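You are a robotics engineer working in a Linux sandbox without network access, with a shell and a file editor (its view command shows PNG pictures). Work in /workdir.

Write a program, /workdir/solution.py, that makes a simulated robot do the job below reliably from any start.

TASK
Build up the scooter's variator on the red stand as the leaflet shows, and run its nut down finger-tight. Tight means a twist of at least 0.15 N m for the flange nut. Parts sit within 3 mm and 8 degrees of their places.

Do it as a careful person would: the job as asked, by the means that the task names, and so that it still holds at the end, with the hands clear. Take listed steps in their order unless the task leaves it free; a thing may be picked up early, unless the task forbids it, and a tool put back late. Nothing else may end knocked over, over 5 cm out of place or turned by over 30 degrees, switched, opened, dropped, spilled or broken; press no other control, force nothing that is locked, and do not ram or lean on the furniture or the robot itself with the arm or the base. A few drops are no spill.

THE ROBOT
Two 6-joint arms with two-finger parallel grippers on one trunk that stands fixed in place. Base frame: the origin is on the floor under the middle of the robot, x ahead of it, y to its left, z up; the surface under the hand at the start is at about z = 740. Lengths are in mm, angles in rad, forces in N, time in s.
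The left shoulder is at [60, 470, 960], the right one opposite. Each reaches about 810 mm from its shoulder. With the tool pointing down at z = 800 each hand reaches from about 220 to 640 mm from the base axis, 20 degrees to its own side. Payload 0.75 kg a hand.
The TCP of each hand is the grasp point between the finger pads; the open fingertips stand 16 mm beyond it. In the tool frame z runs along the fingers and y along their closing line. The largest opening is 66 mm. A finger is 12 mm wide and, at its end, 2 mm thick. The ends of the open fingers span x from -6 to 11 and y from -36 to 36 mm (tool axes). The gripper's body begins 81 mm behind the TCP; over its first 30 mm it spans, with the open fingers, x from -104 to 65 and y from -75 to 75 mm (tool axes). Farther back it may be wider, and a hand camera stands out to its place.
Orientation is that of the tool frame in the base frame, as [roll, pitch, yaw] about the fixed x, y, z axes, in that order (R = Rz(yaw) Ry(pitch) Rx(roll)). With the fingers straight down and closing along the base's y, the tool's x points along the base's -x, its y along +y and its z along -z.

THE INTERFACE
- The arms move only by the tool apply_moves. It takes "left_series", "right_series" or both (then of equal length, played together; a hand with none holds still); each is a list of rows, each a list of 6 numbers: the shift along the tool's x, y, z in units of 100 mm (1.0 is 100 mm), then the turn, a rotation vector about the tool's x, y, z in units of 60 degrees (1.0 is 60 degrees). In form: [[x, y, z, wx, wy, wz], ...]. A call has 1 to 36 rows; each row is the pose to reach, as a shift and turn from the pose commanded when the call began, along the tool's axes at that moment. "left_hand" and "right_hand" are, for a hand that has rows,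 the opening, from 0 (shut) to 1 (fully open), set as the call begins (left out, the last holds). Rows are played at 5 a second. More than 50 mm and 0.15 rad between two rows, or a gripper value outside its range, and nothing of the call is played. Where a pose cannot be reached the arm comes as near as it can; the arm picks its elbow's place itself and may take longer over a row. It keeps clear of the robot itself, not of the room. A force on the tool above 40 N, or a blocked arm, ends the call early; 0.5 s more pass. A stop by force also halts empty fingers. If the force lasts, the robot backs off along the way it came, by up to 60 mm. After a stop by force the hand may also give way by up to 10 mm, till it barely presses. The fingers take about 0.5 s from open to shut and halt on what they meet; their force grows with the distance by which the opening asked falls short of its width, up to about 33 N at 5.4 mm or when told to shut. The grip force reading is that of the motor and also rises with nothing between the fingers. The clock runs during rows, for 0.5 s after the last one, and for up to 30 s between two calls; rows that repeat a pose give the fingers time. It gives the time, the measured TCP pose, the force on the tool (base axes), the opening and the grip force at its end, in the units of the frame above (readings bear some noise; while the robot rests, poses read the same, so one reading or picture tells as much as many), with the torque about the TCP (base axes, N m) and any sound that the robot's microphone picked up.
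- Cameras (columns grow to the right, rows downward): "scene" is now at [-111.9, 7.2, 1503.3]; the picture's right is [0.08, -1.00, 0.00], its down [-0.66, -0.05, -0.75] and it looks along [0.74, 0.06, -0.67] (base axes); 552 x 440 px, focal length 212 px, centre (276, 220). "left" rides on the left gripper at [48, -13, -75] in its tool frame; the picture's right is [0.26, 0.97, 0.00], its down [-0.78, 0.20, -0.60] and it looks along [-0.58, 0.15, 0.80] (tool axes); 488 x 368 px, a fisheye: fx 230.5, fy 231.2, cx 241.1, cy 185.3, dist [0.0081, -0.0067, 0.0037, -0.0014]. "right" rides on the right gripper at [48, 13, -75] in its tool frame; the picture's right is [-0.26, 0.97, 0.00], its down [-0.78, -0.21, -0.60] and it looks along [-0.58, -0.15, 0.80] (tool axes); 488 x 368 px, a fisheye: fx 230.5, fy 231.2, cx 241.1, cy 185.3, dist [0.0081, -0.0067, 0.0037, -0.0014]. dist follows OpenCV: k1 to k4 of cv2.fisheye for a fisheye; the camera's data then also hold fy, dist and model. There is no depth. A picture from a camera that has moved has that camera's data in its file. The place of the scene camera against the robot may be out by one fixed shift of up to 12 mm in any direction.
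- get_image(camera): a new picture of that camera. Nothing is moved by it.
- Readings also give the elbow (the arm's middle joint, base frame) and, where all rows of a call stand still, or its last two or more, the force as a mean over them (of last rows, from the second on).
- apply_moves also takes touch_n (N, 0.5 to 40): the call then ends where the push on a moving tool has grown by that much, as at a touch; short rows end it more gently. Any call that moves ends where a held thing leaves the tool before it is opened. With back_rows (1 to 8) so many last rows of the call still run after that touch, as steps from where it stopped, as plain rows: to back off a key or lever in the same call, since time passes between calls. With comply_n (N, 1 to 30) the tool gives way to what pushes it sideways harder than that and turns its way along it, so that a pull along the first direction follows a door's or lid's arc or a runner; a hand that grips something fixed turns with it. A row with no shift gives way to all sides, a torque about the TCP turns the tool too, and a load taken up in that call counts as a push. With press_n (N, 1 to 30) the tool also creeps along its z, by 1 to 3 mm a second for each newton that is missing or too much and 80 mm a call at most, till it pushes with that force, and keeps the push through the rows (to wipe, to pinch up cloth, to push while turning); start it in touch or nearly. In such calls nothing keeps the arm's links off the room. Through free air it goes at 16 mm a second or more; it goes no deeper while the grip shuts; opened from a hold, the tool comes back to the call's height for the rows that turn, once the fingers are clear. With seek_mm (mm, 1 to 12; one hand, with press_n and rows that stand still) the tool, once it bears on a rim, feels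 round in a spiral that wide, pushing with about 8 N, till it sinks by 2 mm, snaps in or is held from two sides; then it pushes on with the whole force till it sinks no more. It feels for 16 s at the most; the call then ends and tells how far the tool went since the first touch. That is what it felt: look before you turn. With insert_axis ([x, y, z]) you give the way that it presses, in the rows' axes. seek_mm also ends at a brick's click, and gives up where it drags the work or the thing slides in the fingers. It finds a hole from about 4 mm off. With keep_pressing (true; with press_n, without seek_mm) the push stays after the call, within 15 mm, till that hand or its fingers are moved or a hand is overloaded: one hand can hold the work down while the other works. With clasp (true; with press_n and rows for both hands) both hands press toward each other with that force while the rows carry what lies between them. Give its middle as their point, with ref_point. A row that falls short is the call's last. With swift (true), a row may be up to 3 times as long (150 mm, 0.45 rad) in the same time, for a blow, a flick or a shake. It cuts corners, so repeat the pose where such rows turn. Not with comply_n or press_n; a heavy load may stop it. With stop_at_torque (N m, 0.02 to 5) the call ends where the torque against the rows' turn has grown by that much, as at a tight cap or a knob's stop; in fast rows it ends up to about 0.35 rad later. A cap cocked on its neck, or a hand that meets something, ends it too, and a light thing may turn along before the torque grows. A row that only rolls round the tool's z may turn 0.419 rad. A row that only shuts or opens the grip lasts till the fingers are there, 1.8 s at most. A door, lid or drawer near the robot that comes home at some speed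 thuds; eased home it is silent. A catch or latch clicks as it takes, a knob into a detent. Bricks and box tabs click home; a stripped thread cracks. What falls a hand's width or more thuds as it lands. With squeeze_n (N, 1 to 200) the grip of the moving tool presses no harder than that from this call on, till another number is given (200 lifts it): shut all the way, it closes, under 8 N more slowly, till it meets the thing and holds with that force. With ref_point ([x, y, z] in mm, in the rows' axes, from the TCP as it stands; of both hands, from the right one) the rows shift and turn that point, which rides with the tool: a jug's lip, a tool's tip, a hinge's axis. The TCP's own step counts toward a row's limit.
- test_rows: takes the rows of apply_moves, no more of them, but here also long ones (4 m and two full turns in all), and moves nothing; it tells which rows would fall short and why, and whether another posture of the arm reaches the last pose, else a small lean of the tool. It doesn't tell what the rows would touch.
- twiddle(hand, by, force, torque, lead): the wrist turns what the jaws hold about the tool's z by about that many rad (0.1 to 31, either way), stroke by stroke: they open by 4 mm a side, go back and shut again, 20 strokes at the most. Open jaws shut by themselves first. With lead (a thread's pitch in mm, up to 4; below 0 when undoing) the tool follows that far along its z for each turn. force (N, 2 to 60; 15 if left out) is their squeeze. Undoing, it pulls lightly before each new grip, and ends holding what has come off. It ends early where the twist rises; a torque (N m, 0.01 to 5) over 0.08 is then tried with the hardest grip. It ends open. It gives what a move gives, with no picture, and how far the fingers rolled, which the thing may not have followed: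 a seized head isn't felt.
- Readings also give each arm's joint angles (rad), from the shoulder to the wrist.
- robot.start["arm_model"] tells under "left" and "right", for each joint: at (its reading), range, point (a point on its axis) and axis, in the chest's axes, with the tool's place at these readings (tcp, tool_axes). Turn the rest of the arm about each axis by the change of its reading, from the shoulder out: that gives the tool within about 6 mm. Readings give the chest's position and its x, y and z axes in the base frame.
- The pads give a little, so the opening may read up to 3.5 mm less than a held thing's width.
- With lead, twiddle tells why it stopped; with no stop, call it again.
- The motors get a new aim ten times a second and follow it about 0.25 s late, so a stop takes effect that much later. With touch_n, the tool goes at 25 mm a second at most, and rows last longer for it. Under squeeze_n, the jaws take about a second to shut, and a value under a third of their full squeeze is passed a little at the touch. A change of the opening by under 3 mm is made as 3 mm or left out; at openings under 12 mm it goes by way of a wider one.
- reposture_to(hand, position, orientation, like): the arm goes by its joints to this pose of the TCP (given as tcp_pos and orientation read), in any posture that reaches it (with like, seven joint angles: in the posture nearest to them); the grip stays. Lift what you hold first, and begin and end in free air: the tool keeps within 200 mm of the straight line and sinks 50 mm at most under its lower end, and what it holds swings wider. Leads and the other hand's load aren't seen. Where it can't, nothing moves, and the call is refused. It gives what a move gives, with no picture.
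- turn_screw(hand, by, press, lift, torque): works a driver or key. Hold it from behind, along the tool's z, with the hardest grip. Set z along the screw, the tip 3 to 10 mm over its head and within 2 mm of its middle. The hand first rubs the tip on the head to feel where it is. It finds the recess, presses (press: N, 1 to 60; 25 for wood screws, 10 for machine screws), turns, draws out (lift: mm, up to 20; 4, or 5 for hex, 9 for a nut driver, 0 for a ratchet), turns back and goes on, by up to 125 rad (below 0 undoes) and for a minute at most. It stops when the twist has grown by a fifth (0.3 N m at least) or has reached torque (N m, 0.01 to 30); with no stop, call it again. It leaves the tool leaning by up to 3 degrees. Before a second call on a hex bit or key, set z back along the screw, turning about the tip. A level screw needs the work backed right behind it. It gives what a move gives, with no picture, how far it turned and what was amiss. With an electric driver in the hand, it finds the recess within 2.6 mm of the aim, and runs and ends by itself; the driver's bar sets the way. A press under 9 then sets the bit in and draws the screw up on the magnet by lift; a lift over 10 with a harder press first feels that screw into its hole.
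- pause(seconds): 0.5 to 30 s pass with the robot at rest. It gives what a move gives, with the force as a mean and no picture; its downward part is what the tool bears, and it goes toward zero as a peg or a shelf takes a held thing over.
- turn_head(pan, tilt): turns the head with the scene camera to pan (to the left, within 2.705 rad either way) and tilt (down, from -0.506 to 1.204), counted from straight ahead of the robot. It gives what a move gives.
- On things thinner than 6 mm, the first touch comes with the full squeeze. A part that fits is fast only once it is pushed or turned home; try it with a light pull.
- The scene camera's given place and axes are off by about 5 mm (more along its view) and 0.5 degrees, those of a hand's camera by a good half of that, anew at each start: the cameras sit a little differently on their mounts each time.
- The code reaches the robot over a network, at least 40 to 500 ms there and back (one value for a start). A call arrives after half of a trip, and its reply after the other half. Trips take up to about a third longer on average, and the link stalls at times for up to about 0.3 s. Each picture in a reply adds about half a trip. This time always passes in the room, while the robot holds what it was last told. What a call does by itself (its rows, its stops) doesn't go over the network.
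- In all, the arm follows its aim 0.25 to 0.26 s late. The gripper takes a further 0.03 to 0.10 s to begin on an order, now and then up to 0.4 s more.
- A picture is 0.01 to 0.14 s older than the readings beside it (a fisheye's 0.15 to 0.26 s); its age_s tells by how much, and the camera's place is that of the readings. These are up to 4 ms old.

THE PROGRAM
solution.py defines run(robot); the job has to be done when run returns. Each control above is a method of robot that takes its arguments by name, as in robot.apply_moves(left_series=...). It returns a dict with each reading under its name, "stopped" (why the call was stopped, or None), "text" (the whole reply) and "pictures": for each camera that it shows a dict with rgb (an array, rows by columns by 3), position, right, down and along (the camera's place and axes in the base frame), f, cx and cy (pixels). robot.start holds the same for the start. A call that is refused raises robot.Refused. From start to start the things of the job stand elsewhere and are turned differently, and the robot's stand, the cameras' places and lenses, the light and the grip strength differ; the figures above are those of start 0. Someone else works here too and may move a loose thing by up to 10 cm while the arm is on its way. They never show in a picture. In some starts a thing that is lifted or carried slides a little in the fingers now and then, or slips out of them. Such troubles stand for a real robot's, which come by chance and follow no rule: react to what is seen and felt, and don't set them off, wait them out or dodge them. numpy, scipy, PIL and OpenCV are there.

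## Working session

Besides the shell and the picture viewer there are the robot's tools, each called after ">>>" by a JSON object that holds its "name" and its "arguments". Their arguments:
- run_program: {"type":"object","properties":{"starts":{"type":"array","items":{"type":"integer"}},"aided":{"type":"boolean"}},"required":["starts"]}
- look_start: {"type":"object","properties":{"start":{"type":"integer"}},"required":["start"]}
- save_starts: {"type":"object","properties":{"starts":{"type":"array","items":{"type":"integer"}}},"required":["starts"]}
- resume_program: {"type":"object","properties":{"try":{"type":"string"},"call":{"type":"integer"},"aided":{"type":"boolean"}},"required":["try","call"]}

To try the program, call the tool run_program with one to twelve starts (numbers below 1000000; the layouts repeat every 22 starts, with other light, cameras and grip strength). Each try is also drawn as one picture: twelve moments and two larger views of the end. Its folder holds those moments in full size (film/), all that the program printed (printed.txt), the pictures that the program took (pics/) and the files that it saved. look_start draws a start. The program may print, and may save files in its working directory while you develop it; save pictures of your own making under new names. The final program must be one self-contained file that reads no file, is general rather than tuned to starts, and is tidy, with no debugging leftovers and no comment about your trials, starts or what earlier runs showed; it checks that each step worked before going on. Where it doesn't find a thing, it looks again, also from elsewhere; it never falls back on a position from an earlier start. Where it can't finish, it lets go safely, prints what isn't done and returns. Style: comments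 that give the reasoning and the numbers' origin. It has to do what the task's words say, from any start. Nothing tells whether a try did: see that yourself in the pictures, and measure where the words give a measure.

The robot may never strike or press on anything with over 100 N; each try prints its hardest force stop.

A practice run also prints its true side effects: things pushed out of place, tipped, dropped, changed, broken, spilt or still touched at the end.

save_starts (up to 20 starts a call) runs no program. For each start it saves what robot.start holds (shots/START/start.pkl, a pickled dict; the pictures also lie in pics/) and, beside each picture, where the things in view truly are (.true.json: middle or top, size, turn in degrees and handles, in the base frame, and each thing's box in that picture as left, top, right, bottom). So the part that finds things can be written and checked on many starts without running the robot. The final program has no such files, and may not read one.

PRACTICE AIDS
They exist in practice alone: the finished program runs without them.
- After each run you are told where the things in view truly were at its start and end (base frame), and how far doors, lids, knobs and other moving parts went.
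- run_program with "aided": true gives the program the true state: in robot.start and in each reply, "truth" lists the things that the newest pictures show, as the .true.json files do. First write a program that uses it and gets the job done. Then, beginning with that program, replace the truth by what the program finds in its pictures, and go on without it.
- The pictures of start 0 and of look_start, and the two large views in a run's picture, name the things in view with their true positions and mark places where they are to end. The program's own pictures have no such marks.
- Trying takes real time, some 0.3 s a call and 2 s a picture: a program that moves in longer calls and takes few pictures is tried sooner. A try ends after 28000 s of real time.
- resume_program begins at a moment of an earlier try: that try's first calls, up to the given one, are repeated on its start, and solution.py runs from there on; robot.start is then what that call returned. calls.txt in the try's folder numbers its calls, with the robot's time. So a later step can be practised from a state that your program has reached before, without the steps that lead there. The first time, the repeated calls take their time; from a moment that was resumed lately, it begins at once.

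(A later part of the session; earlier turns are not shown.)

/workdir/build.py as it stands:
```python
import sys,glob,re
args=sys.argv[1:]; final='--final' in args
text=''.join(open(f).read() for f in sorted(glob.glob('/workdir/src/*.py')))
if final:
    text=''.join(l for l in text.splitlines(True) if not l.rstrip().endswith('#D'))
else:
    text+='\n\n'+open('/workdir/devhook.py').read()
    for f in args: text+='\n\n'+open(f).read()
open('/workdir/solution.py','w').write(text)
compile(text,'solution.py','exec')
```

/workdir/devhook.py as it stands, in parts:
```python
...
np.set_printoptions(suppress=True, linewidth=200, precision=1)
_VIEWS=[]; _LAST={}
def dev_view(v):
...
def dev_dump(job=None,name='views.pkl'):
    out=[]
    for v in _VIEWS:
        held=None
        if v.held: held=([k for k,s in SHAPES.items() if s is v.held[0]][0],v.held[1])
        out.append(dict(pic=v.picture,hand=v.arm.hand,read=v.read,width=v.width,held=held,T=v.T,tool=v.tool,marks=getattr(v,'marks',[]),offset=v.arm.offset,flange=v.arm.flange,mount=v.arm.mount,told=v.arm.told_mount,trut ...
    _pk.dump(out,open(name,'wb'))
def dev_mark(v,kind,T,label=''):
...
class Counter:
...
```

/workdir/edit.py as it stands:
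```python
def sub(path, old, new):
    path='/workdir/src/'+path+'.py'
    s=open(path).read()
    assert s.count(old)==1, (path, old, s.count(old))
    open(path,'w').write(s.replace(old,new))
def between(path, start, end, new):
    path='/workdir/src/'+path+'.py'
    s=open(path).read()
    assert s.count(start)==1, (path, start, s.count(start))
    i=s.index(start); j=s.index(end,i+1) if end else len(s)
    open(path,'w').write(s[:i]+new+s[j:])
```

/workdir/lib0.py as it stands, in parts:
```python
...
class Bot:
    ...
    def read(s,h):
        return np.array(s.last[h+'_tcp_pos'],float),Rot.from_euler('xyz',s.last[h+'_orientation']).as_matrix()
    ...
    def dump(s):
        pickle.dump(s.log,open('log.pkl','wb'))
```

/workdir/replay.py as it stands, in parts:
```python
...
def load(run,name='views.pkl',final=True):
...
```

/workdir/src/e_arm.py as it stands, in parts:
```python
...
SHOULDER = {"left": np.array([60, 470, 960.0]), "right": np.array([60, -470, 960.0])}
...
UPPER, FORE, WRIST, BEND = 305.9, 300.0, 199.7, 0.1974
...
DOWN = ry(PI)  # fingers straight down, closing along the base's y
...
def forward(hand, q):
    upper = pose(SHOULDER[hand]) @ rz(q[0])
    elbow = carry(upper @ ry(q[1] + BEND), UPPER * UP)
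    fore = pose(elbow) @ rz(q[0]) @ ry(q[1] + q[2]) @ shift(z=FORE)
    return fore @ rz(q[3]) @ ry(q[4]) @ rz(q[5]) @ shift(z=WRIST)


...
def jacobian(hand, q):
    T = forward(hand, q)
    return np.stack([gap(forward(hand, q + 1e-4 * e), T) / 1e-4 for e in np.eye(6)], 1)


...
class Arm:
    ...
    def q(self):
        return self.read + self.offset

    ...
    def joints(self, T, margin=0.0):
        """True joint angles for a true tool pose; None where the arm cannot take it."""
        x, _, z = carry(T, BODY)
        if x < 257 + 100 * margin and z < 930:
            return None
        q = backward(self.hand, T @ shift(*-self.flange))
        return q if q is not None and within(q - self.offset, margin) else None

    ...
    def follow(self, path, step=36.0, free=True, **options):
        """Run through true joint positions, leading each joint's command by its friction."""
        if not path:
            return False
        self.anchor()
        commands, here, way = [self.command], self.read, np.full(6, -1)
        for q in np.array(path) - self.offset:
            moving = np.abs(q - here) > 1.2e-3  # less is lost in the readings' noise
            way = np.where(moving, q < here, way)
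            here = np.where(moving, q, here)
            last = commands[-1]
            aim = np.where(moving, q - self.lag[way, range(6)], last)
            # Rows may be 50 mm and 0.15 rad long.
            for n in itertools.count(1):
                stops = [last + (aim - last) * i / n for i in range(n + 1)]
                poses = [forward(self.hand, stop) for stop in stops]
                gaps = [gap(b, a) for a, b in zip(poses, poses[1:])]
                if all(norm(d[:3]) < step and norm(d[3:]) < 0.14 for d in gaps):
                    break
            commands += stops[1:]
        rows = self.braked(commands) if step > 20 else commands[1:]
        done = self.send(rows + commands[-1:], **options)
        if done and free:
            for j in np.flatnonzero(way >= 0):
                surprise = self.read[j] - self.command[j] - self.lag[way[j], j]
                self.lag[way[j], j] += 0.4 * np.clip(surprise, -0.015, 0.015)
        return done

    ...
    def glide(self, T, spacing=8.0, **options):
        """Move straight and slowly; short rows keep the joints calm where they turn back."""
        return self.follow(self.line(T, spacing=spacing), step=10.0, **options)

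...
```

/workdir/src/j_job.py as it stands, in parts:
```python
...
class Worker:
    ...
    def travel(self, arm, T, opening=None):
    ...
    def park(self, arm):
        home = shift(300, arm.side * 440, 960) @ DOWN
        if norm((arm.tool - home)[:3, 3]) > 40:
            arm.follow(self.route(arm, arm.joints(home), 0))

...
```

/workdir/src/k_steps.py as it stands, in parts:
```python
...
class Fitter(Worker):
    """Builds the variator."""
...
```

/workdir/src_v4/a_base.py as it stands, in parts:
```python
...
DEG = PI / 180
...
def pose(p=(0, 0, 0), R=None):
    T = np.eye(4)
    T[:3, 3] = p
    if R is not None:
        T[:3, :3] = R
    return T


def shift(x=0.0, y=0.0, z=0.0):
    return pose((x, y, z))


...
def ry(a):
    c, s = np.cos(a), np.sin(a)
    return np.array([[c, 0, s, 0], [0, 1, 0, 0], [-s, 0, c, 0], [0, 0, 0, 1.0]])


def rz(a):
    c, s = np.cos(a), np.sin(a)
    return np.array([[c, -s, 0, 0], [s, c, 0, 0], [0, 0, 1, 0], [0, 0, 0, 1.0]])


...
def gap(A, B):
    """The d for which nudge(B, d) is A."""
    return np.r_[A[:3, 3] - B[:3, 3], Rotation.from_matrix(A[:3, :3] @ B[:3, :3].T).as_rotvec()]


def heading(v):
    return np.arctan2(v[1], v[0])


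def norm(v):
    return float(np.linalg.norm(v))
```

View /tmp/m.png

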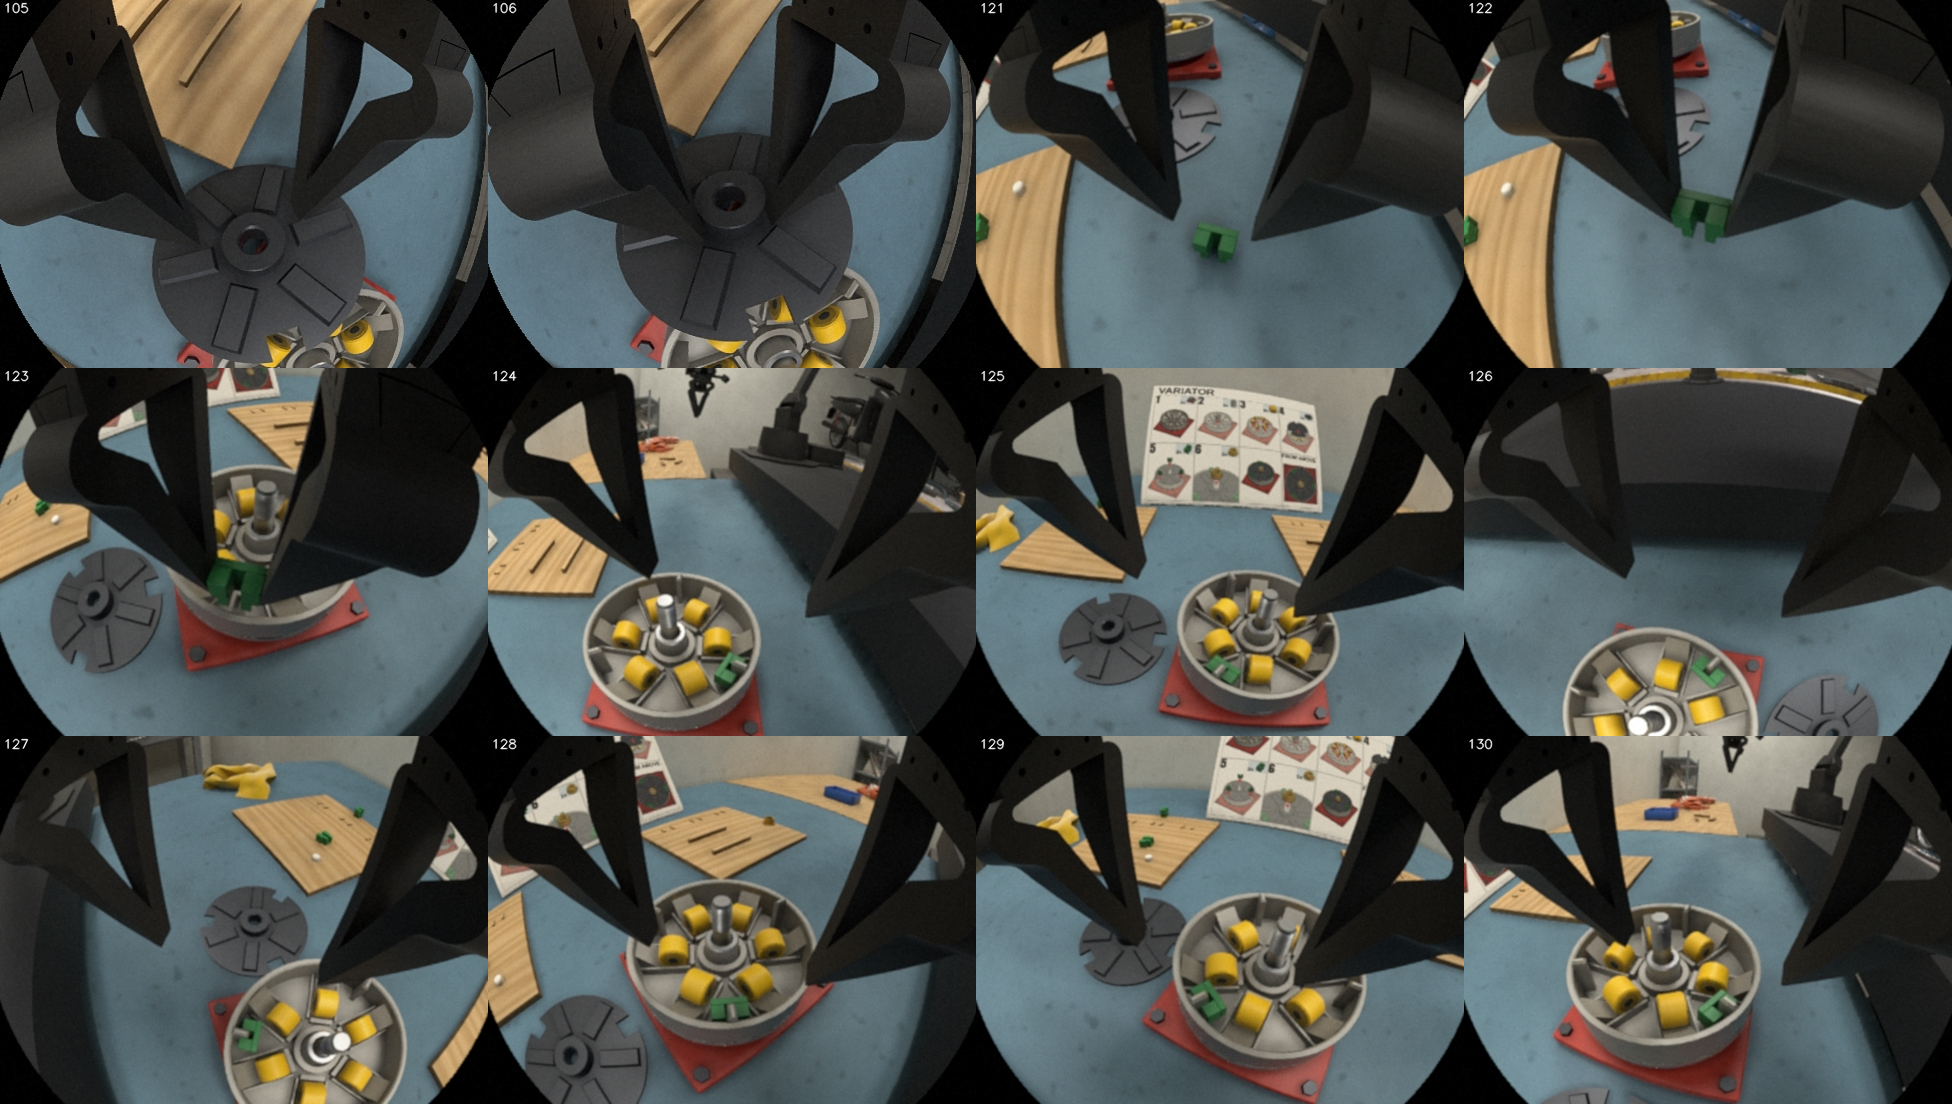

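```bash
cd /workdir; for k in boss roller plate slide; do echo $k $(grep -h "seat $k" runs/02[3-6]*/printed.txt | awk '{print $3}' | sort -n | awk '{a[NR]=$1} END{for(i=1;i<=8;i++) printf "%s ",a[i]; print "... med",a[int(NR/2)],"n",NR}'); done; echo hold; grep -h "^  hold" runs/02[3-6]*/printed.txt | awk '{w=int($4+0.5); print $5,w}' | sort -n | head -24 | tr '\n' ';'; echo; echo down; grep -h "^  down" runs/02[3-6]*/printed.txt | awk '{print $4}' | sort -n | tr '\n' ' '; echo; head -c 600 runs/026_start110/calls.txt; grep -h "held thing left" -B3 -A3 runs/026_start117/printed.txt runs/026_start116/printed.txt | cut -c1-160; cat > t40.py <<'E'
import pickle,glob,numpy as np
np.set_printoptions(suppress=True,linewidth=200,precision=0)
for f in sorted(glob.glob('runs/026*/plate1.ck')+glob.glob('runs/026*/slide0.ck')+glob.glob('runs/025*/plate1.ck')):
    st=pickle.load(open(f,'rb'))
    for a in st['arms']: print(f[5:],a['hand'][0],(a['lag']*1000).ravel())
E
python3 t40.py
```

```text
boss 0.62 0.63 0.67 0.67 0.67 0.70 0.74 0.75 ... med 0.74 n 14
roller 0.50 0.52 0.53 0.56 0.57 0.57 0.58 0.58 ... med 0.70 n 209
plate 0.35 0.66 0.68 0.68 0.71 0.73 0.74 0.74 ... med 0.73 n 12
slide 0.11 0.19 0.51 0.59 0.59 0.61 0.62 0.63 ... med 0.73 n 65
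hold
0.12 19;0.17 19;0.20 28;0.21 28;0.22 28;0.24 19;0.33 19;0.35 19;0.39 19;0.40 18;0.40 19;0.44 18;0.46 14;0.49 19;0.50 11;0.51 11;0.51 18;0.53 14;0.53 18;0.53 19;0.54 21;0.55 14;0.55 19;0.55 21;
down
-17.3 -5.1 -4.9 -4.8 -4.5 -4.5 -4.4 -4.3 -4.3 -4.2 -4.2 -4.2 -4.1 -4.1 -4.0 -3.9 -3.8 -3.8 -3.5 -3.4 -3.2 -3.0 -2.9 -2.3 -0.8 -0.8 -0.5 -0.3 0.2 0.2 0.6 0.7 1.0 1.0 1.0 1.1 1.1 1.5 1.6 2.0 2.0 2.3 2.3 2.6 3.4 3.7 4.0 4.0 4.5 4.5 4.8 5.3 5.4 5.5 6.0 6.7 7.1 7.5 23.4 
1 0.8 s reposture_to
2 4.6 s apply_moves
3 4.7 s get_image
4 7.7 s apply_moves
5 7.8 s get_image
6 11.0 s apply_moves
7 11.1 s get_image
8 11.9 s reposture_to
9 15.9 s apply_moves
10 19.3 s apply_moves
11 19.4 s get_image
12 22.4 s apply_moves
13 22.5 s get_image
14 25.6 s apply_moves
15 25.6 s get_image
16 29.9 s apply_moves
17 32.5 s apply_moves
18 32.5 s get_image
19 35.6 s apply_moves
20 35.7 s get_image
21 38.9 s apply_moves
22 39.0 s get_image
23 42.4 s apply_moves
24 42.5 s get_image
25 45.5 s apply_moves
26 45.6 s get_image
27 48.6 s apply_moves
28 48.7 s get_image
29 53.0 s apply_move  hold 78 w 13.8 0.75 0.82 51 (-0.1 0.1 0.3 | 0.0 0.0 0.1)
  stand in 78 left 0.93 503 (0.3 0.1 0.2 | -0.1 0.1 -0.1)
  feel (0, 0) over (0.4 0.1 10.6 | 0.0 0.1 0.1) then (-0.3 0.5 0.6 | -0.1 0.1 0.0) top 7.0 [1.0, -0.3, 3.1]
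left arm stopped: stopped in row 6 (left hand): the held thing left the tool; the commanded pose is now the measured one
  stand in 79 left 0.87 652 (0.5 1.3 0.1 | -0.2 0.2 -0.2)
  stand in 80 left 0.95 449 (0.4 -0.4 0.2 | -0.2 0.1 0.1)
  seat roller 0.75 0.87 175 [-28.4 -16.4 41.2 | z -0.50 0.86 0.02 yaw -150.7] (-0.8 -0.5 -0.0 | -0.7 -0.5 -0.0)
--
plan boss cost 1 ('left', 22, 'lean 1', 34, True, '')
  pre-grasp 22 0.73 (0.3 0.0 0.6 | -0.2 0.3 -0.0)
  at grasp (-0.7 -0.5 -1.2 | 0.0 -0.3 0.1)
left arm stopped: stopped in row 8 (left hand): the held thing left the tool; the commanded pose is now the measured one
the boss is not in the fingers as planned
  examine 23 [('boss', '0.53', '[509.6 188.6 768.1 | z -0.02 -0.00 1.00 yaw 0.9]'), ('boss', '0.47', '[515.1 186.4 776.3 | z -0.31 0.23 0.92 yaw -32.3]')]
  examine 24 [('boss', '0.65', '[509.5 188.5 767.9 | z -0.02 -0.01 1.00 yaw 1.0]'), ('boss', '0.35', '[515.3 185.9 775.2 | z -0.33 0.23 0.92 yaw -31.9]')]
025_start114/plate1.ck l [-3.  3.  2. -5. -4. -2.  3. 43. 10.  4.  1.  5.]
025_start114/plate1.ck r [-2. 10.  5. -3. -4. -2.  4. 50. 13.  1. -1.  3.]
025_start122/plate1.ck l [-1.  3.  3. -2. -5. -5.  3. 42. 12.  3.  1.  1.]
025_start122/plate1.ck r [-2.  9.  2. -2.  0. -6.  3. 52. 11.  2.  1.  3.]
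025_start128/plate1.ck l [-2.  3.  1. -4. -5. -1.  2. 37. 17.  1.  1.  3.]
025_start128/plate1.ck r [-2.  7.  2. -2.  0. -6.  2. 49. 14.  4.  2.  3.]
026_start110/plate1.ck l [-2.  5. -0. -1. -4. -5.  3. 32. 18.  4.  0.  2.]
026_start110/plate1.ck r [-2.  8. -0. -2. -3. -1.  3. 47. 11.  3.  3.  3.]
026_start113/plate1.ck l [-6. 15. -6. -2. -6. -6.  8. 44. 11.  2.  5. -5.]
026_start113/plate1.ck r [ -3. -10.   6.   1.  -9.   1.   1.  53.  19.  -5.   3.  -4.]
026_start113/slide0.ck l [-3.  4. -1. -6. -2. -4.  3. 42. 12.  3.  3.  5.]
026_start113/slide0.ck r [ -3. -10.  12.   1. -15.  -5.  -5.  47.  19.   1.   3.  -4.]
026_start115/plate1.ck l [-2.  3. -0. -3. -2. -3.  2. 39. 10.  3.  1.  3.]
026_start115/plate1.ck r [-3.  9.  3. -2. -1. -5.  4. 46. 10.  5.  2.  3.]
026_start117/plate1.ck l [-2.  6. -0. -1. -7. -2.  1. 41. 15.  3.  4.  1.]
026_start117/plate1.ck r [ -2.  10.   8.  -0. -10.  -2.   4.  49.  19.   5.  -4.   4.]
```

```bash
cd /workdir; cat > /tmp/e.py <<'E'
exec(open('/workdir/edit.py').read())
sub('e_arm','''        if done and free:
''','''        _LAGS.append(dict(hand=self.hand, way=way.copy(), read=self.read, command=self.command, commands=np.array(commands), step=step, free=free, done=done, lag=self.lag.copy(), held=bool(self.held), goal=path[-1] - self.offset))  #D
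        if done and free:
''')
s=open('/workdir/devhook.py').read()
s=s.replace("_VIEWS=[];","_VIEWS=[]; _LAGS=[];").replace("    _pk.dump(out,open(name,'wb'))","    _pk.dump(out,open(name,'wb')); _pk.dump(_LAGS,open('lags.pkl','wb'))")
open('/workdir/devhook.py','w').write(s)
E
python3 /tmp/e.py; cat > exp/e30.py <<'E'
def run(robot):
    robot=Counter(robot); w=Fitter(robot); rng=np.random.default_rng(int(robot.start['left_tcp_pos'][2]*10))
    w.bench.heights[:]=860
    for arm in w.arms:
        n=0
        while n<22:
            p=np.array([rng.uniform(320,650),arm.side*rng.uniform(0,420),rng.uniform(880,930)])
            T=pose(p)@rz(heading(p-SHOULDER[arm.hand]))@ry(-rng.uniform(0,55)*DEG)@DOWN@rz(rng.uniform(-2,2))
            if arm.joints(T,0.05) is None or arm.joints(shift(z=40)@T,0.05) is None: continue
            n+=1
            try:
                if n%2: w.travel(arm,T,30)
                else: arm.follow([arm.joints(shift(z=40)@T),arm.joints(T)])
                if n%3==0: arm.glide(shift(z=-15)@T); arm.glide(shift(z=15)@T)
            except Trouble as e: print(e)
        w.park(arm)
    dev_dump()
E
python3 build.py exp/e30.py
```

```text
(no output)
```

>>> {"name": "run_program", "arguments": {"starts": [116,113,110], "aided": true}}

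```text
start 116: the program ran to its end; ended at 270 s after 80 calls; force stops 0; side effects: none; picture: runs/027_start116/film.png
truly, at the start (base frame, mm): variator pulley middle [465.0, 43.0, 781.0], turned 95.0 degrees; steel boss middle [513.0, 187.0, 768.0], turned 100.0 degrees; ramp plate middle [515.0, -99.0, 762.0], turned -176.0 degrees; roller weight middle [554.0, 208.0, 759.0], turned -23.0 degrees; roller weight middle [668.0, -263.0, 747.0], turned -74.0 degrees; roller weight middle [679.0, 356.0, 747.0], turned -132.0 degrees; roller weight middle [513.0, -230.0, 759.0], turned -150.0 degrees; roller weight middle [495.0, 384.0, 750.0], turned 170.0 degrees; roller weight middle [626.0, -149.0, 759.0], turned 179.0 degrees; slide piece middle [457.0, 209.0, 758.0], turned 102.0 degrees; slide piece middle [596.0, 375.0, 758.0], turned 81.0 degrees; slide piece middle [547.0, 412.0, 746.0], turned -175.0 degrees; flange nut middle [614.0, -211.0, 755.0], turned 24.0 degrees; parts board middle [540.0, 265.0, 748.0], turned -90.0 degrees; parts board middle [535.0, -182.0, 748.0], turned -91.0 degrees; leaflet middle [799.0, 87.0, 873.0], turned -81.0 degrees
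truly, at the end (base frame, mm): variator pulley middle [465.0, 43.0, 781.0], turned 95.0 degrees; steel boss middle [513.0, 187.0, 768.0], turned 100.0 degrees; ramp plate middle [515.0, -99.0, 762.0], turned -176.0 degrees; roller weight middle [554.0, 208.0, 759.0], turned -23.0 degrees; roller weight middle [668.0, -263.0, 747.0], turned -74.0 degrees; roller weight middle [679.0, 356.0, 747.0], turned -132.0 degrees; roller weight middle [513.0, -230.0, 759.0], turned -150.0 degrees; roller weight middle [495.0, 384.0, 750.0], turned 170.0 degrees; slide piece middle [457.0, 209.0, 758.0], turned 102.0 degrees; slide piece middle [596.0, 375.0, 758.0], turned 81.0 degrees; slide piece middle [547.0, 412.0, 746.0], turned -175.0 degrees; flange nut middle [614.0, -211.0, 755.0], turned 24.0 degrees; duster middle [509.0, 507.0, 759.0], its own corners [[434.0, 566.0, 769.0], [487.0, 512.0, 741.0], [467.0, 449.0, 741.0], [581.0, 581.0, 741.0]], 28% lying open; parts board middle [540.0, 265.0, 748.0], turned -90.0 degrees; parts board middle [535.0, -182.0, 748.0], turned -91.0 degrees

start 113: the program ran to its end; ended at 295 s after 82 calls; force stops 0; side effects: none; picture: runs/027_start113/film.png
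truly, at the start (base frame, mm): variator pulley middle [495.0, 29.0, 781.0], turned -96.0 degrees; steel boss middle [649.0, 119.0, 751.0], turned 0.0 degrees; ramp plate middle [469.0, -146.0, 762.0], turned 26.0 degrees; roller weight middle [546.0, 175.0, 759.0], turned 102.0 degrees; roller weight middle [521.0, 269.0, 759.0], turned 101.0 degrees; roller weight middle [573.0, 307.0, 759.0], turned -160.0 degrees; slide piece middle [600.0, 205.0, 757.0], turned -90.0 degrees; slide piece middle [643.0, 274.0, 758.0], turned -77.0 degrees; flange nut middle [508.0, -279.0, 755.0], turned 65.0 degrees; parts board middle [540.0, 265.0, 748.0], turned -90.0 degrees
truly, at the end (base frame, mm): variator pulley middle [495.0, 29.0, 781.0], turned -96.0 degrees; steel boss middle [649.0, 119.0, 751.0], turned 0.0 degrees; ramp plate middle [469.0, -146.0, 762.0], turned 26.0 degrees; roller weight middle [546.0, 175.0, 759.0], turned 102.0 degrees; roller weight middle [521.0, 269.0, 759.0], turned 101.0 degrees; roller weight middle [573.0, 307.0, 759.0], turned -160.0 degrees; slide piece middle [600.0, 205.0, 757.0], turned -90.0 degrees; slide piece middle [643.0, 274.0, 758.0], turned -77.0 degrees; flange nut middle [508.0, -279.0, 755.0], turned 65.0 degrees; duster middle [509.0, 507.0, 759.0], its own corners [[434.0, 565.0, 769.0], [487.0, 512.0, 741.0], [467.0, 449.0, 741.0], [581.0, 580.0, 741.0]], 28% lying open; parts board middle [540.0, 265.0, 748.0], turned -90.0 degrees; parts board middle [540.0, -185.0, 748.0], turned -90.0 degrees

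start 110: the program ran to its end; ended at 243 s after 78 calls; force stops 0; side effects: none; picture: runs/027_start110/film.png
truly, at the start (base frame, mm): variator pulley middle [459.0, 47.0, 781.0], turned 33.0 degrees; steel boss middle [611.0, 372.0, 768.0], turned 84.0 degrees; ramp plate middle [465.0, -132.0, 761.0], turned 72.0 degrees; roller weight middle [667.0, 304.0, 750.0], turned -38.0 degrees; roller weight middle [647.0, -162.0, 759.0], turned -118.0 degrees; roller weight middle [572.0, 357.0, 759.0], turned 140.0 degrees; roller weight middle [485.0, -241.0, 759.0], turned 159.0 degrees; roller weight middle [547.0, 168.0, 759.0], turned -88.0 degrees; roller weight middle [563.0, -128.0, 759.0], turned 19.0 degrees; slide piece middle [439.0, 194.0, 758.0], turned 127.0 degrees; slide piece middle [546.0, 206.0, 758.0], turned -161.0 degrees; slide piece middle [481.0, 294.0, 758.0], turned 1.0 degrees; flange nut middle [412.0, -284.0, 746.0], turned 170.0 degrees; parts board middle [540.0, 265.0, 748.0], turned -90.0 degrees; parts board middle [540.0, -185.0, 748.0], turned -90.0 degrees; duster middle [509.0, 507.0, 759.0], its own corners [[434.0, 565.0, 769.0], [487.0, 512.0, 741.0], [467.0, 449.0, 741.0], [581.0, 580.0, 741.0]], 28% lying open
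truly, at the end (base frame, mm): variator pulley middle [459.0, 47.0, 781.0], turned 33.0 degrees; steel boss middle [611.0, 372.0, 768.0], turned 84.0 degrees; ramp plate middle [465.0, -132.0, 761.0], turned 72.0 degrees; roller weight middle [667.0, 304.0, 750.0], turned -38.0 degrees; roller weight middle [572.0, 357.0, 759.0], turned 140.0 degrees; roller weight middle [485.0, -241.0, 759.0], turned 159.0 degrees; roller weight middle [547.0, 168.0, 759.0], turned -88.0 degrees; slide piece middle [439.0, 194.0, 758.0], turned 127.0 degrees; slide piece middle [546.0, 206.0, 758.0], turned -161.0 degrees; slide piece middle [481.0, 294.0, 758.0], turned 1.0 degrees; flange nut middle [412.0, -284.0, 746.0], turned 170.0 degrees; duster middle [509.0, 507.0, 759.0], its own corners [[434.0, 565.0, 769.0], [487.0, 512.0, 741.0], [467.0, 449.0, 741.0], [581.0, 580.0, 741.0]], 28% lying open; parts board middle [540.0, 265.0, 748.0], turned -90.0 degrees; parts board middle [540.0, -185.0, 748.0], turned -90.0 degrees
   arrived (-0.8 0.4 -6.7 | -0.2 0.2 -0.0)
```

```bash
cd /workdir; cat > t43.py <<'E'
exec(open('dev.py').read())
import os
L=[dict(l,run=r) for r in sorted(os.listdir('runs')) if os.path.exists(f'runs/{r}/lags.pkl') for l in pickle.load(open(f'runs/{r}/lags.pkl','rb')) if l['done'] and l['free']]
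print(len(L))
def lever(h,q):
    J=jacobian(h,q); T=forward(h,q)
    return -J[2]  # mm down per rad
for l in L:
    T=forward(l['hand'],l['read']); G=forward(l['hand'],l['goal']); e=gap(T,G)
    if norm(e[:3])>6:
        c=l['commands']; 
        print(l['run'][4:],l['hand'][0],'step',l['step'],'err',e[:3].round(0),'way',l['way'],'lagged',((l['read']-l['command'])*1000).round(0),'expected',(l['lag'][l['way'],range(6)]*1000).round(0),'lever %.0f'%lever(l['hand'],l['read'])[1], 'q1 last',(np.diff(c[-5:,1])*1000).round(0))
for j in (1,2,4):
  for w in (0,1):
    S=[l for l in L if l['way'][j]==w]; x=np.array([lever(l['hand'],l['read'])[j] for l in S]); y=np.array([(l['read']-l['command'])[j]*1000 for l in S])
    c=np.polyfit(x,y,1); print(j,w,len(S),'mean %.1f sd %.1f'%(y.mean(),y.std()),'slope %.3f c %.1f resid %.1f'%(*c,np.std(y-np.polyval(c,x))),'x',np.percentile(x,[5,95]).round(), 'learnt resid %.1f'%np.std([(l['read']-l['command']-l['lag'][w])[j]*1000 for l in S]))
E
python3 t43.py
```

```text
224
start110 l step 36.0 err [1. 0. 6.] way [ 0  1  0 -1  0  1] lagged [-1. 16.  2. -0. -4.  3.] expected [ 0. 40.  3.  6.  0.  1.] lever 243 q1 last [-57. -57. -57.   0.]
start110 r step 36.0 err [-1.  0. -7.] way [0 0 1 0 1 1] lagged [-1.  5. 19. -8. -3.  7.] expected [-3. -2. 12. -3.  6.  3.] lever 691 q1 last [68. 68. 68.  0.]
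start110 r step 10.0 err [-0. -0. -7.] way [-1  1  1  1  0  1] lagged [ 1. 45. 13.  3. -2.  3.] expected [ 3. 33. 13.  1. -2.  4.] lever 499 q1 last [-13.  -8.  -8.  -7.]
start110 r step 10.0 err [ -1.   1. -10.] way [-1  1  1  0  0  1] lagged [-2. 53.  9.  1.  2. -1.] expected [ 2. 36. 13. -5. -2.  2.] lever 636 q1 last [-7. -7. -7. -6.]
start110 r step 36.0 err [-1. -2. -8.] way [0 0 0 0 1 0] lagged [-2. 11.  7. -0.  3. -4.] expected [-1.  4. -1. -2.  4. -4.] lever 682 q1 last [18. 18.  7.  7.]
start110 r step 10.0 err [-1. -1. -6.] way [0 1 1 1 0 0] lagged [-4. 50. 11.  9.  3. -6.] expected [ -2.  38.  14.  11.  -4. -15.] lever 597 q1 last [-11. -12. -12. -12.]
start113 l step 10.0 err [-0.  1. -7.] way [0 1 1 1 0 0] lagged [-1. 51. 12. -4.  2.  5.] expected [-2. 40. 12. -2. -1.  1.] lever 609 q1 last [-11. -10. -10.  -9.]
start113 r step 10.0 err [ -1.  -1. -14.] way [-1  1  1  0  0  1] lagged [ 1. 53. 18. -1. -6. -1.] expected [ 2. 37. 12. -2. -1.  5.] lever 675 q1 last [-9. -7. -6. -5.]
start113 r step 10.0 err [1. 2. 6.] way [-1  1  1  1  0  0] lagged [ 1. 31. 15. 11. -5. -9.] expected [ 1. 45. 15.  8. -1. -4.] lever 372 q1 last [-22. -20. -19. -18.]
start113 r step 10.0 err [ 0.  0. -8.] way [-1  1  1  0  0  1] lagged [ 1. 60.  3. -4.  3.  4.] expected [ 1. 39. 15. -1. -2.  0.] lever 581 q1 last [-10.  -8.  -8.  -7.]
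start116 l step 10.0 err [-1.  2. -7.] way [ 1  1  1 -1  0  1] lagged [ 2. 48. 16.  3. -0.  0.] expected [ 1. 38. 14.  3. -4.  3.] lever 599 q1 last [-6. -5. -5. -4.]
start116 l step 10.0 err [ 1. -1. -6.] way [-1  1  1  0  0 -1] lagged [ 1. 56. -1.  2.  7.  2.] expected [ 2. 36. 14.  0. -2.  3.] lever 523 q1 last [-12.  -7.  -7.  -6.]
start116 r step 10.0 err [  1.  -1. -10.] way [-1  1  1  1  0 -1] lagged [-1. 53.  5. -2.  5.  4.] expected [ 2. 33. 14.  1. -4.  3.] lever 609 q1 last [-6. -6. -6. -5.]
start116 r step 10.0 err [-0. -0. -9.] way [-1  1  1  1  0  0] lagged [-0. 57.  8.  0.  5. -3.] expected [ 1. 38. 17. -0. -4. -2.] lever 613 q1 last [-6. -5. -5. -5.]
1 0 150 mean 3.1 sd 3.3 slope 0.025 c -9.2 resid 2.3 x [335. 652.] learnt resid 3.9
1 1 74 mean 38.8 sd 9.2 slope 0.079 c 2.5 resid 3.4 x [243. 611.] learnt resid 10.1
2 0 163 mean -0.5 sd 3.8 slope 0.008 c -3.2 resid 3.8 x [285. 403.] learnt resid 4.2
2 1 60 mean 13.5 sd 4.3 slope -0.003 c 14.7 resid 4.3 x [290. 401.] learnt resid 4.9
4 0 65 mean -1.8 sd 4.7 slope 0.028 c -3.5 resid 4.5 x [  5. 117.] learnt resid 5.6
4 1 159 mean 3.5 sd 4.4 slope -0.003 c 3.8 resid 4.4 x [  7. 140.] learnt resid 4.7
```

```bash
cd /workdir; cat >> t43.py <<'E'
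print()
def feats(h,q):
    T=forward(h,q); out=rz(q[0])[:3,0]; e=UPPER*np.sin(q[1]+BEND); w=(T[:3,3]-WRIST*T[:3,2]-SHOULDER[h])@out; t=(T[:3,3]-SHOULDER[h])@out
    return e,w,t
for j in (1,2,4):
  for w in (0,1):
    S=[l for l in L if l['way'][j]==w]; F=np.array([feats(l['hand'],l['read']) for l in S]); y=np.array([(l['read']-l['command'])[j]*1000 for l in S])
    G=np.array([[l['run']+l['hand']==k for k in sorted({l['run']+l['hand'] for l in L})] for l in S],float)
    for name,X in ('all',F),('wrist',F[:,1:2]),('tcp',F[:,2:]),('none',F[:,:0]):
        X1=np.c_[X,np.ones(len(y))]; c=np.linalg.lstsq(X1,y,rcond=None)[0]; X2=np.c_[X,G]; c2=np.linalg.lstsq(X2,y,rcond=None)[0]
        print(j,w,name,np.round(c,3).tolist(),'%.1f  per-arm %.1f'%(np.std(y-X1@c),np.std(y-X2@c2)))
for j in (0,3,5):
  for w in (0,1):
    y=np.array([(l['read']-l['command'])[j]*1000 for l in L if l['way'][j]==w]); print(j,w,y.mean().round(1),y.std().round(1))
E
python3 t43.py | tail -31
```

```text
1 0 all [0.034, -0.007, 0.007, -2.56] 2.2  per-arm 2.2
1 0 wrist [0.026, -7.853] 2.3  per-arm 2.2
1 0 tcp [0.025, -9.206] 2.3  per-arm 2.3
1 0 none [3.102] 3.3  per-arm 3.3
1 1 all [0.003, 0.051, 0.036, 1.84] 2.9  per-arm 2.5
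1 1 wrist [0.093, 2.285] 3.3  per-arm 2.8
1 1 tcp [0.079, 2.514] 3.4  per-arm 3.2
1 1 none [38.804] 9.2  per-arm 9.1
2 0 all [0.004, -0.005, 0.005, -1.157] 3.8  per-arm 3.6
2 0 wrist [0.003, -1.606] 3.8  per-arm 3.6
2 0 tcp [0.003, -1.984] 3.8  per-arm 3.6
2 0 none [-0.48] 3.8  per-arm 3.7
2 1 all [0.049, -0.043, -0.003, 26.278] 4.3  per-arm 4.2
2 1 wrist [-0.007, 16.405] 4.3  per-arm 4.2
2 1 tcp [-0.005, 16.185] 4.3  per-arm 4.2
2 1 none [13.531] 4.3  per-arm 4.2
4 0 all [-0.033, 0.006, 0.032, -15.093] 4.4  per-arm 4.4
4 0 wrist [0.011, -6.182] 4.6  per-arm 4.5
4 0 tcp [0.012, -7.523] 4.5  per-arm 4.4
4 0 none [-1.809] 4.7  per-arm 4.6
4 1 all [-0.024, 0.02, 0.001, -1.684] 4.4  per-arm 4.2
4 1 wrist [0.002, 2.729] 4.4  per-arm 4.2
4 1 tcp [0.001, 2.925] 4.4  per-arm 4.2
4 1 none [3.521] 4.4  per-arm 4.2
0 0 -1.3 1.9
0 1 1.6 2.3
3 0 -0.7 5.9
3 1 2.7 7.4
5 0 -2.3 6.8
5 1 0.5 7.6
```

>>> {"name": "save_starts", "arguments": {"starts": [1000,1001,1002,1003,1004,1005,1006,1007,1008,1009,1010,1011,1012,1013,1014,1015,1016,1017,1018,1019]}}

```text
shots/1000: start.pkl, pics/000_scene.true.json, pics/000_right.true.json, pics/000_left.true.json
shots/1001: start.pkl, pics/000_scene.true.json, pics/000_right.true.json, pics/000_left.true.json
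shots/1002: start.pkl, pics/000_scene.true.json, pics/000_right.true.json, pics/000_left.true.json
shots/1003: start.pkl, pics/000_scene.true.json, pics/000_right.true.json, pics/000_left.true.json
shots/1004: start.pkl, pics/000_scene.true.json, pics/000_right.true.json, pics/000_left.true.json
shots/1005: start.pkl, pics/000_scene.true.json, pics/000_right.true.json, pics/000_left.true.json
shots/1006: start.pkl, pics/000_scene.true.json, pics/000_right.true.json, pics/000_left.true.json
shots/1007: start.pkl, pics/000_scene.true.json, pics/000_right.true.json, pics/000_left.true.json
shots/1008: start.pkl, pics/000_scene.true.json, pics/000_right.true.json, pics/000_left.true.json
shots/1009: start.pkl, pics/000_scene.true.json, pics/000_right.true.json, pics/000_left.true.json
shots/1010: start.pkl, pics/000_scene.true.json, pics/000_right.true.json, pics/000_left.true.json
shots/1011: start.pkl, pics/000_scene.true.json, pics/000_right.true.json, pics/000_left.true.json
shots/1012: start.pkl, pics/000_scene.true.json, pics/000_right.true.json, pics/000_left.true.json
shots/1013: start.pkl, pics/000_scene.true.json, pics/000_right.true.json, pics/000_left.true.json
shots/1014: start.pkl, pics/000_scene.true.json, pics/000_right.true.json, pics/000_left.true.json
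shots/1015: start.pkl, pics/000_scene.true.json, pics/000_right.true.json, pics/000_left.true.json
shots/1016: start.pkl, pics/000_scene.true.json, pics/000_right.true.json, pics/000_left.true.json
shots/1017: start.pkl, pics/000_scene.true.json, pics/000_right.true.json, pics/000_left.true.json
shots/1018: start.pkl, pics/000_scene.true.json, pics/000_right.true.json, pics/000_left.true.json
shots/1019: start.pkl, pics/000_scene.true.json, pics/000_right.true.json, pics/000_left.true.json
```

```bash
cd /workdir; ls shots | tr '\n' ' '; ls shots/1000 shots/1000/pics; python3 -c "
import json;d=json.load(open('shots/1000/pics/000_left.true.json'));print(str(d)[:700])"
```

```text
0 1 10 1000 1001 1002 1003 1004 1005 1006 1007 1008 1009 1010 1011 1012 1013 1014 1015 1016 1017 1018 1019 11 12 13 14 15 16 17 18 19 2 20 21 22 23 3 4 44 5 6 7 8 9 shots/1000:
pics
start.pkl

shots/1000/pics:
000_left.json
000_left.png
000_left.true.json
000_right.json
000_right.png
000_right.true.json
000_scene.json
000_scene.png
000_scene.true.json
{'time_s': 0.0, 'things': [{'name': 'variator pulley', 'centre': [491.0, 7.0, 781.0], 'size': [130.0, 130.0, 83.0], 'yaw': -8.0, 'tilt': 0, 'foot_top_z': [740.0, 823.0], 'box': [145, 134, 216, 207]}, {'name': 'steel boss', 'centre': [474.0, 221.0, 768.0], 'size': [22.0, 22.0, 39.0], 'yaw': -17.0, 'tilt': 0, 'foot_top_z': [749.0, 788.0], 'box': [271, 184, 284, 205]}, {'name': 'ramp plate', 'centre': [464.0, -177.0, 761.0], 'size': [108.0, 108.0, 13.0], 'yaw': 149.0, 'tilt': 9, 'foot_top_z': [743.0, 779.0], 'box': [74, 109, 106, 127]}, {'name': 'roller weight', 'centre': [473.0, 109.0, 759.0], 'size': [20.0, 15.0, 20.0], 'yaw': -63.0, 'tilt': 7, 'foot_top_z': [748.0, 770.0], 'box': [219, 171, 
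```

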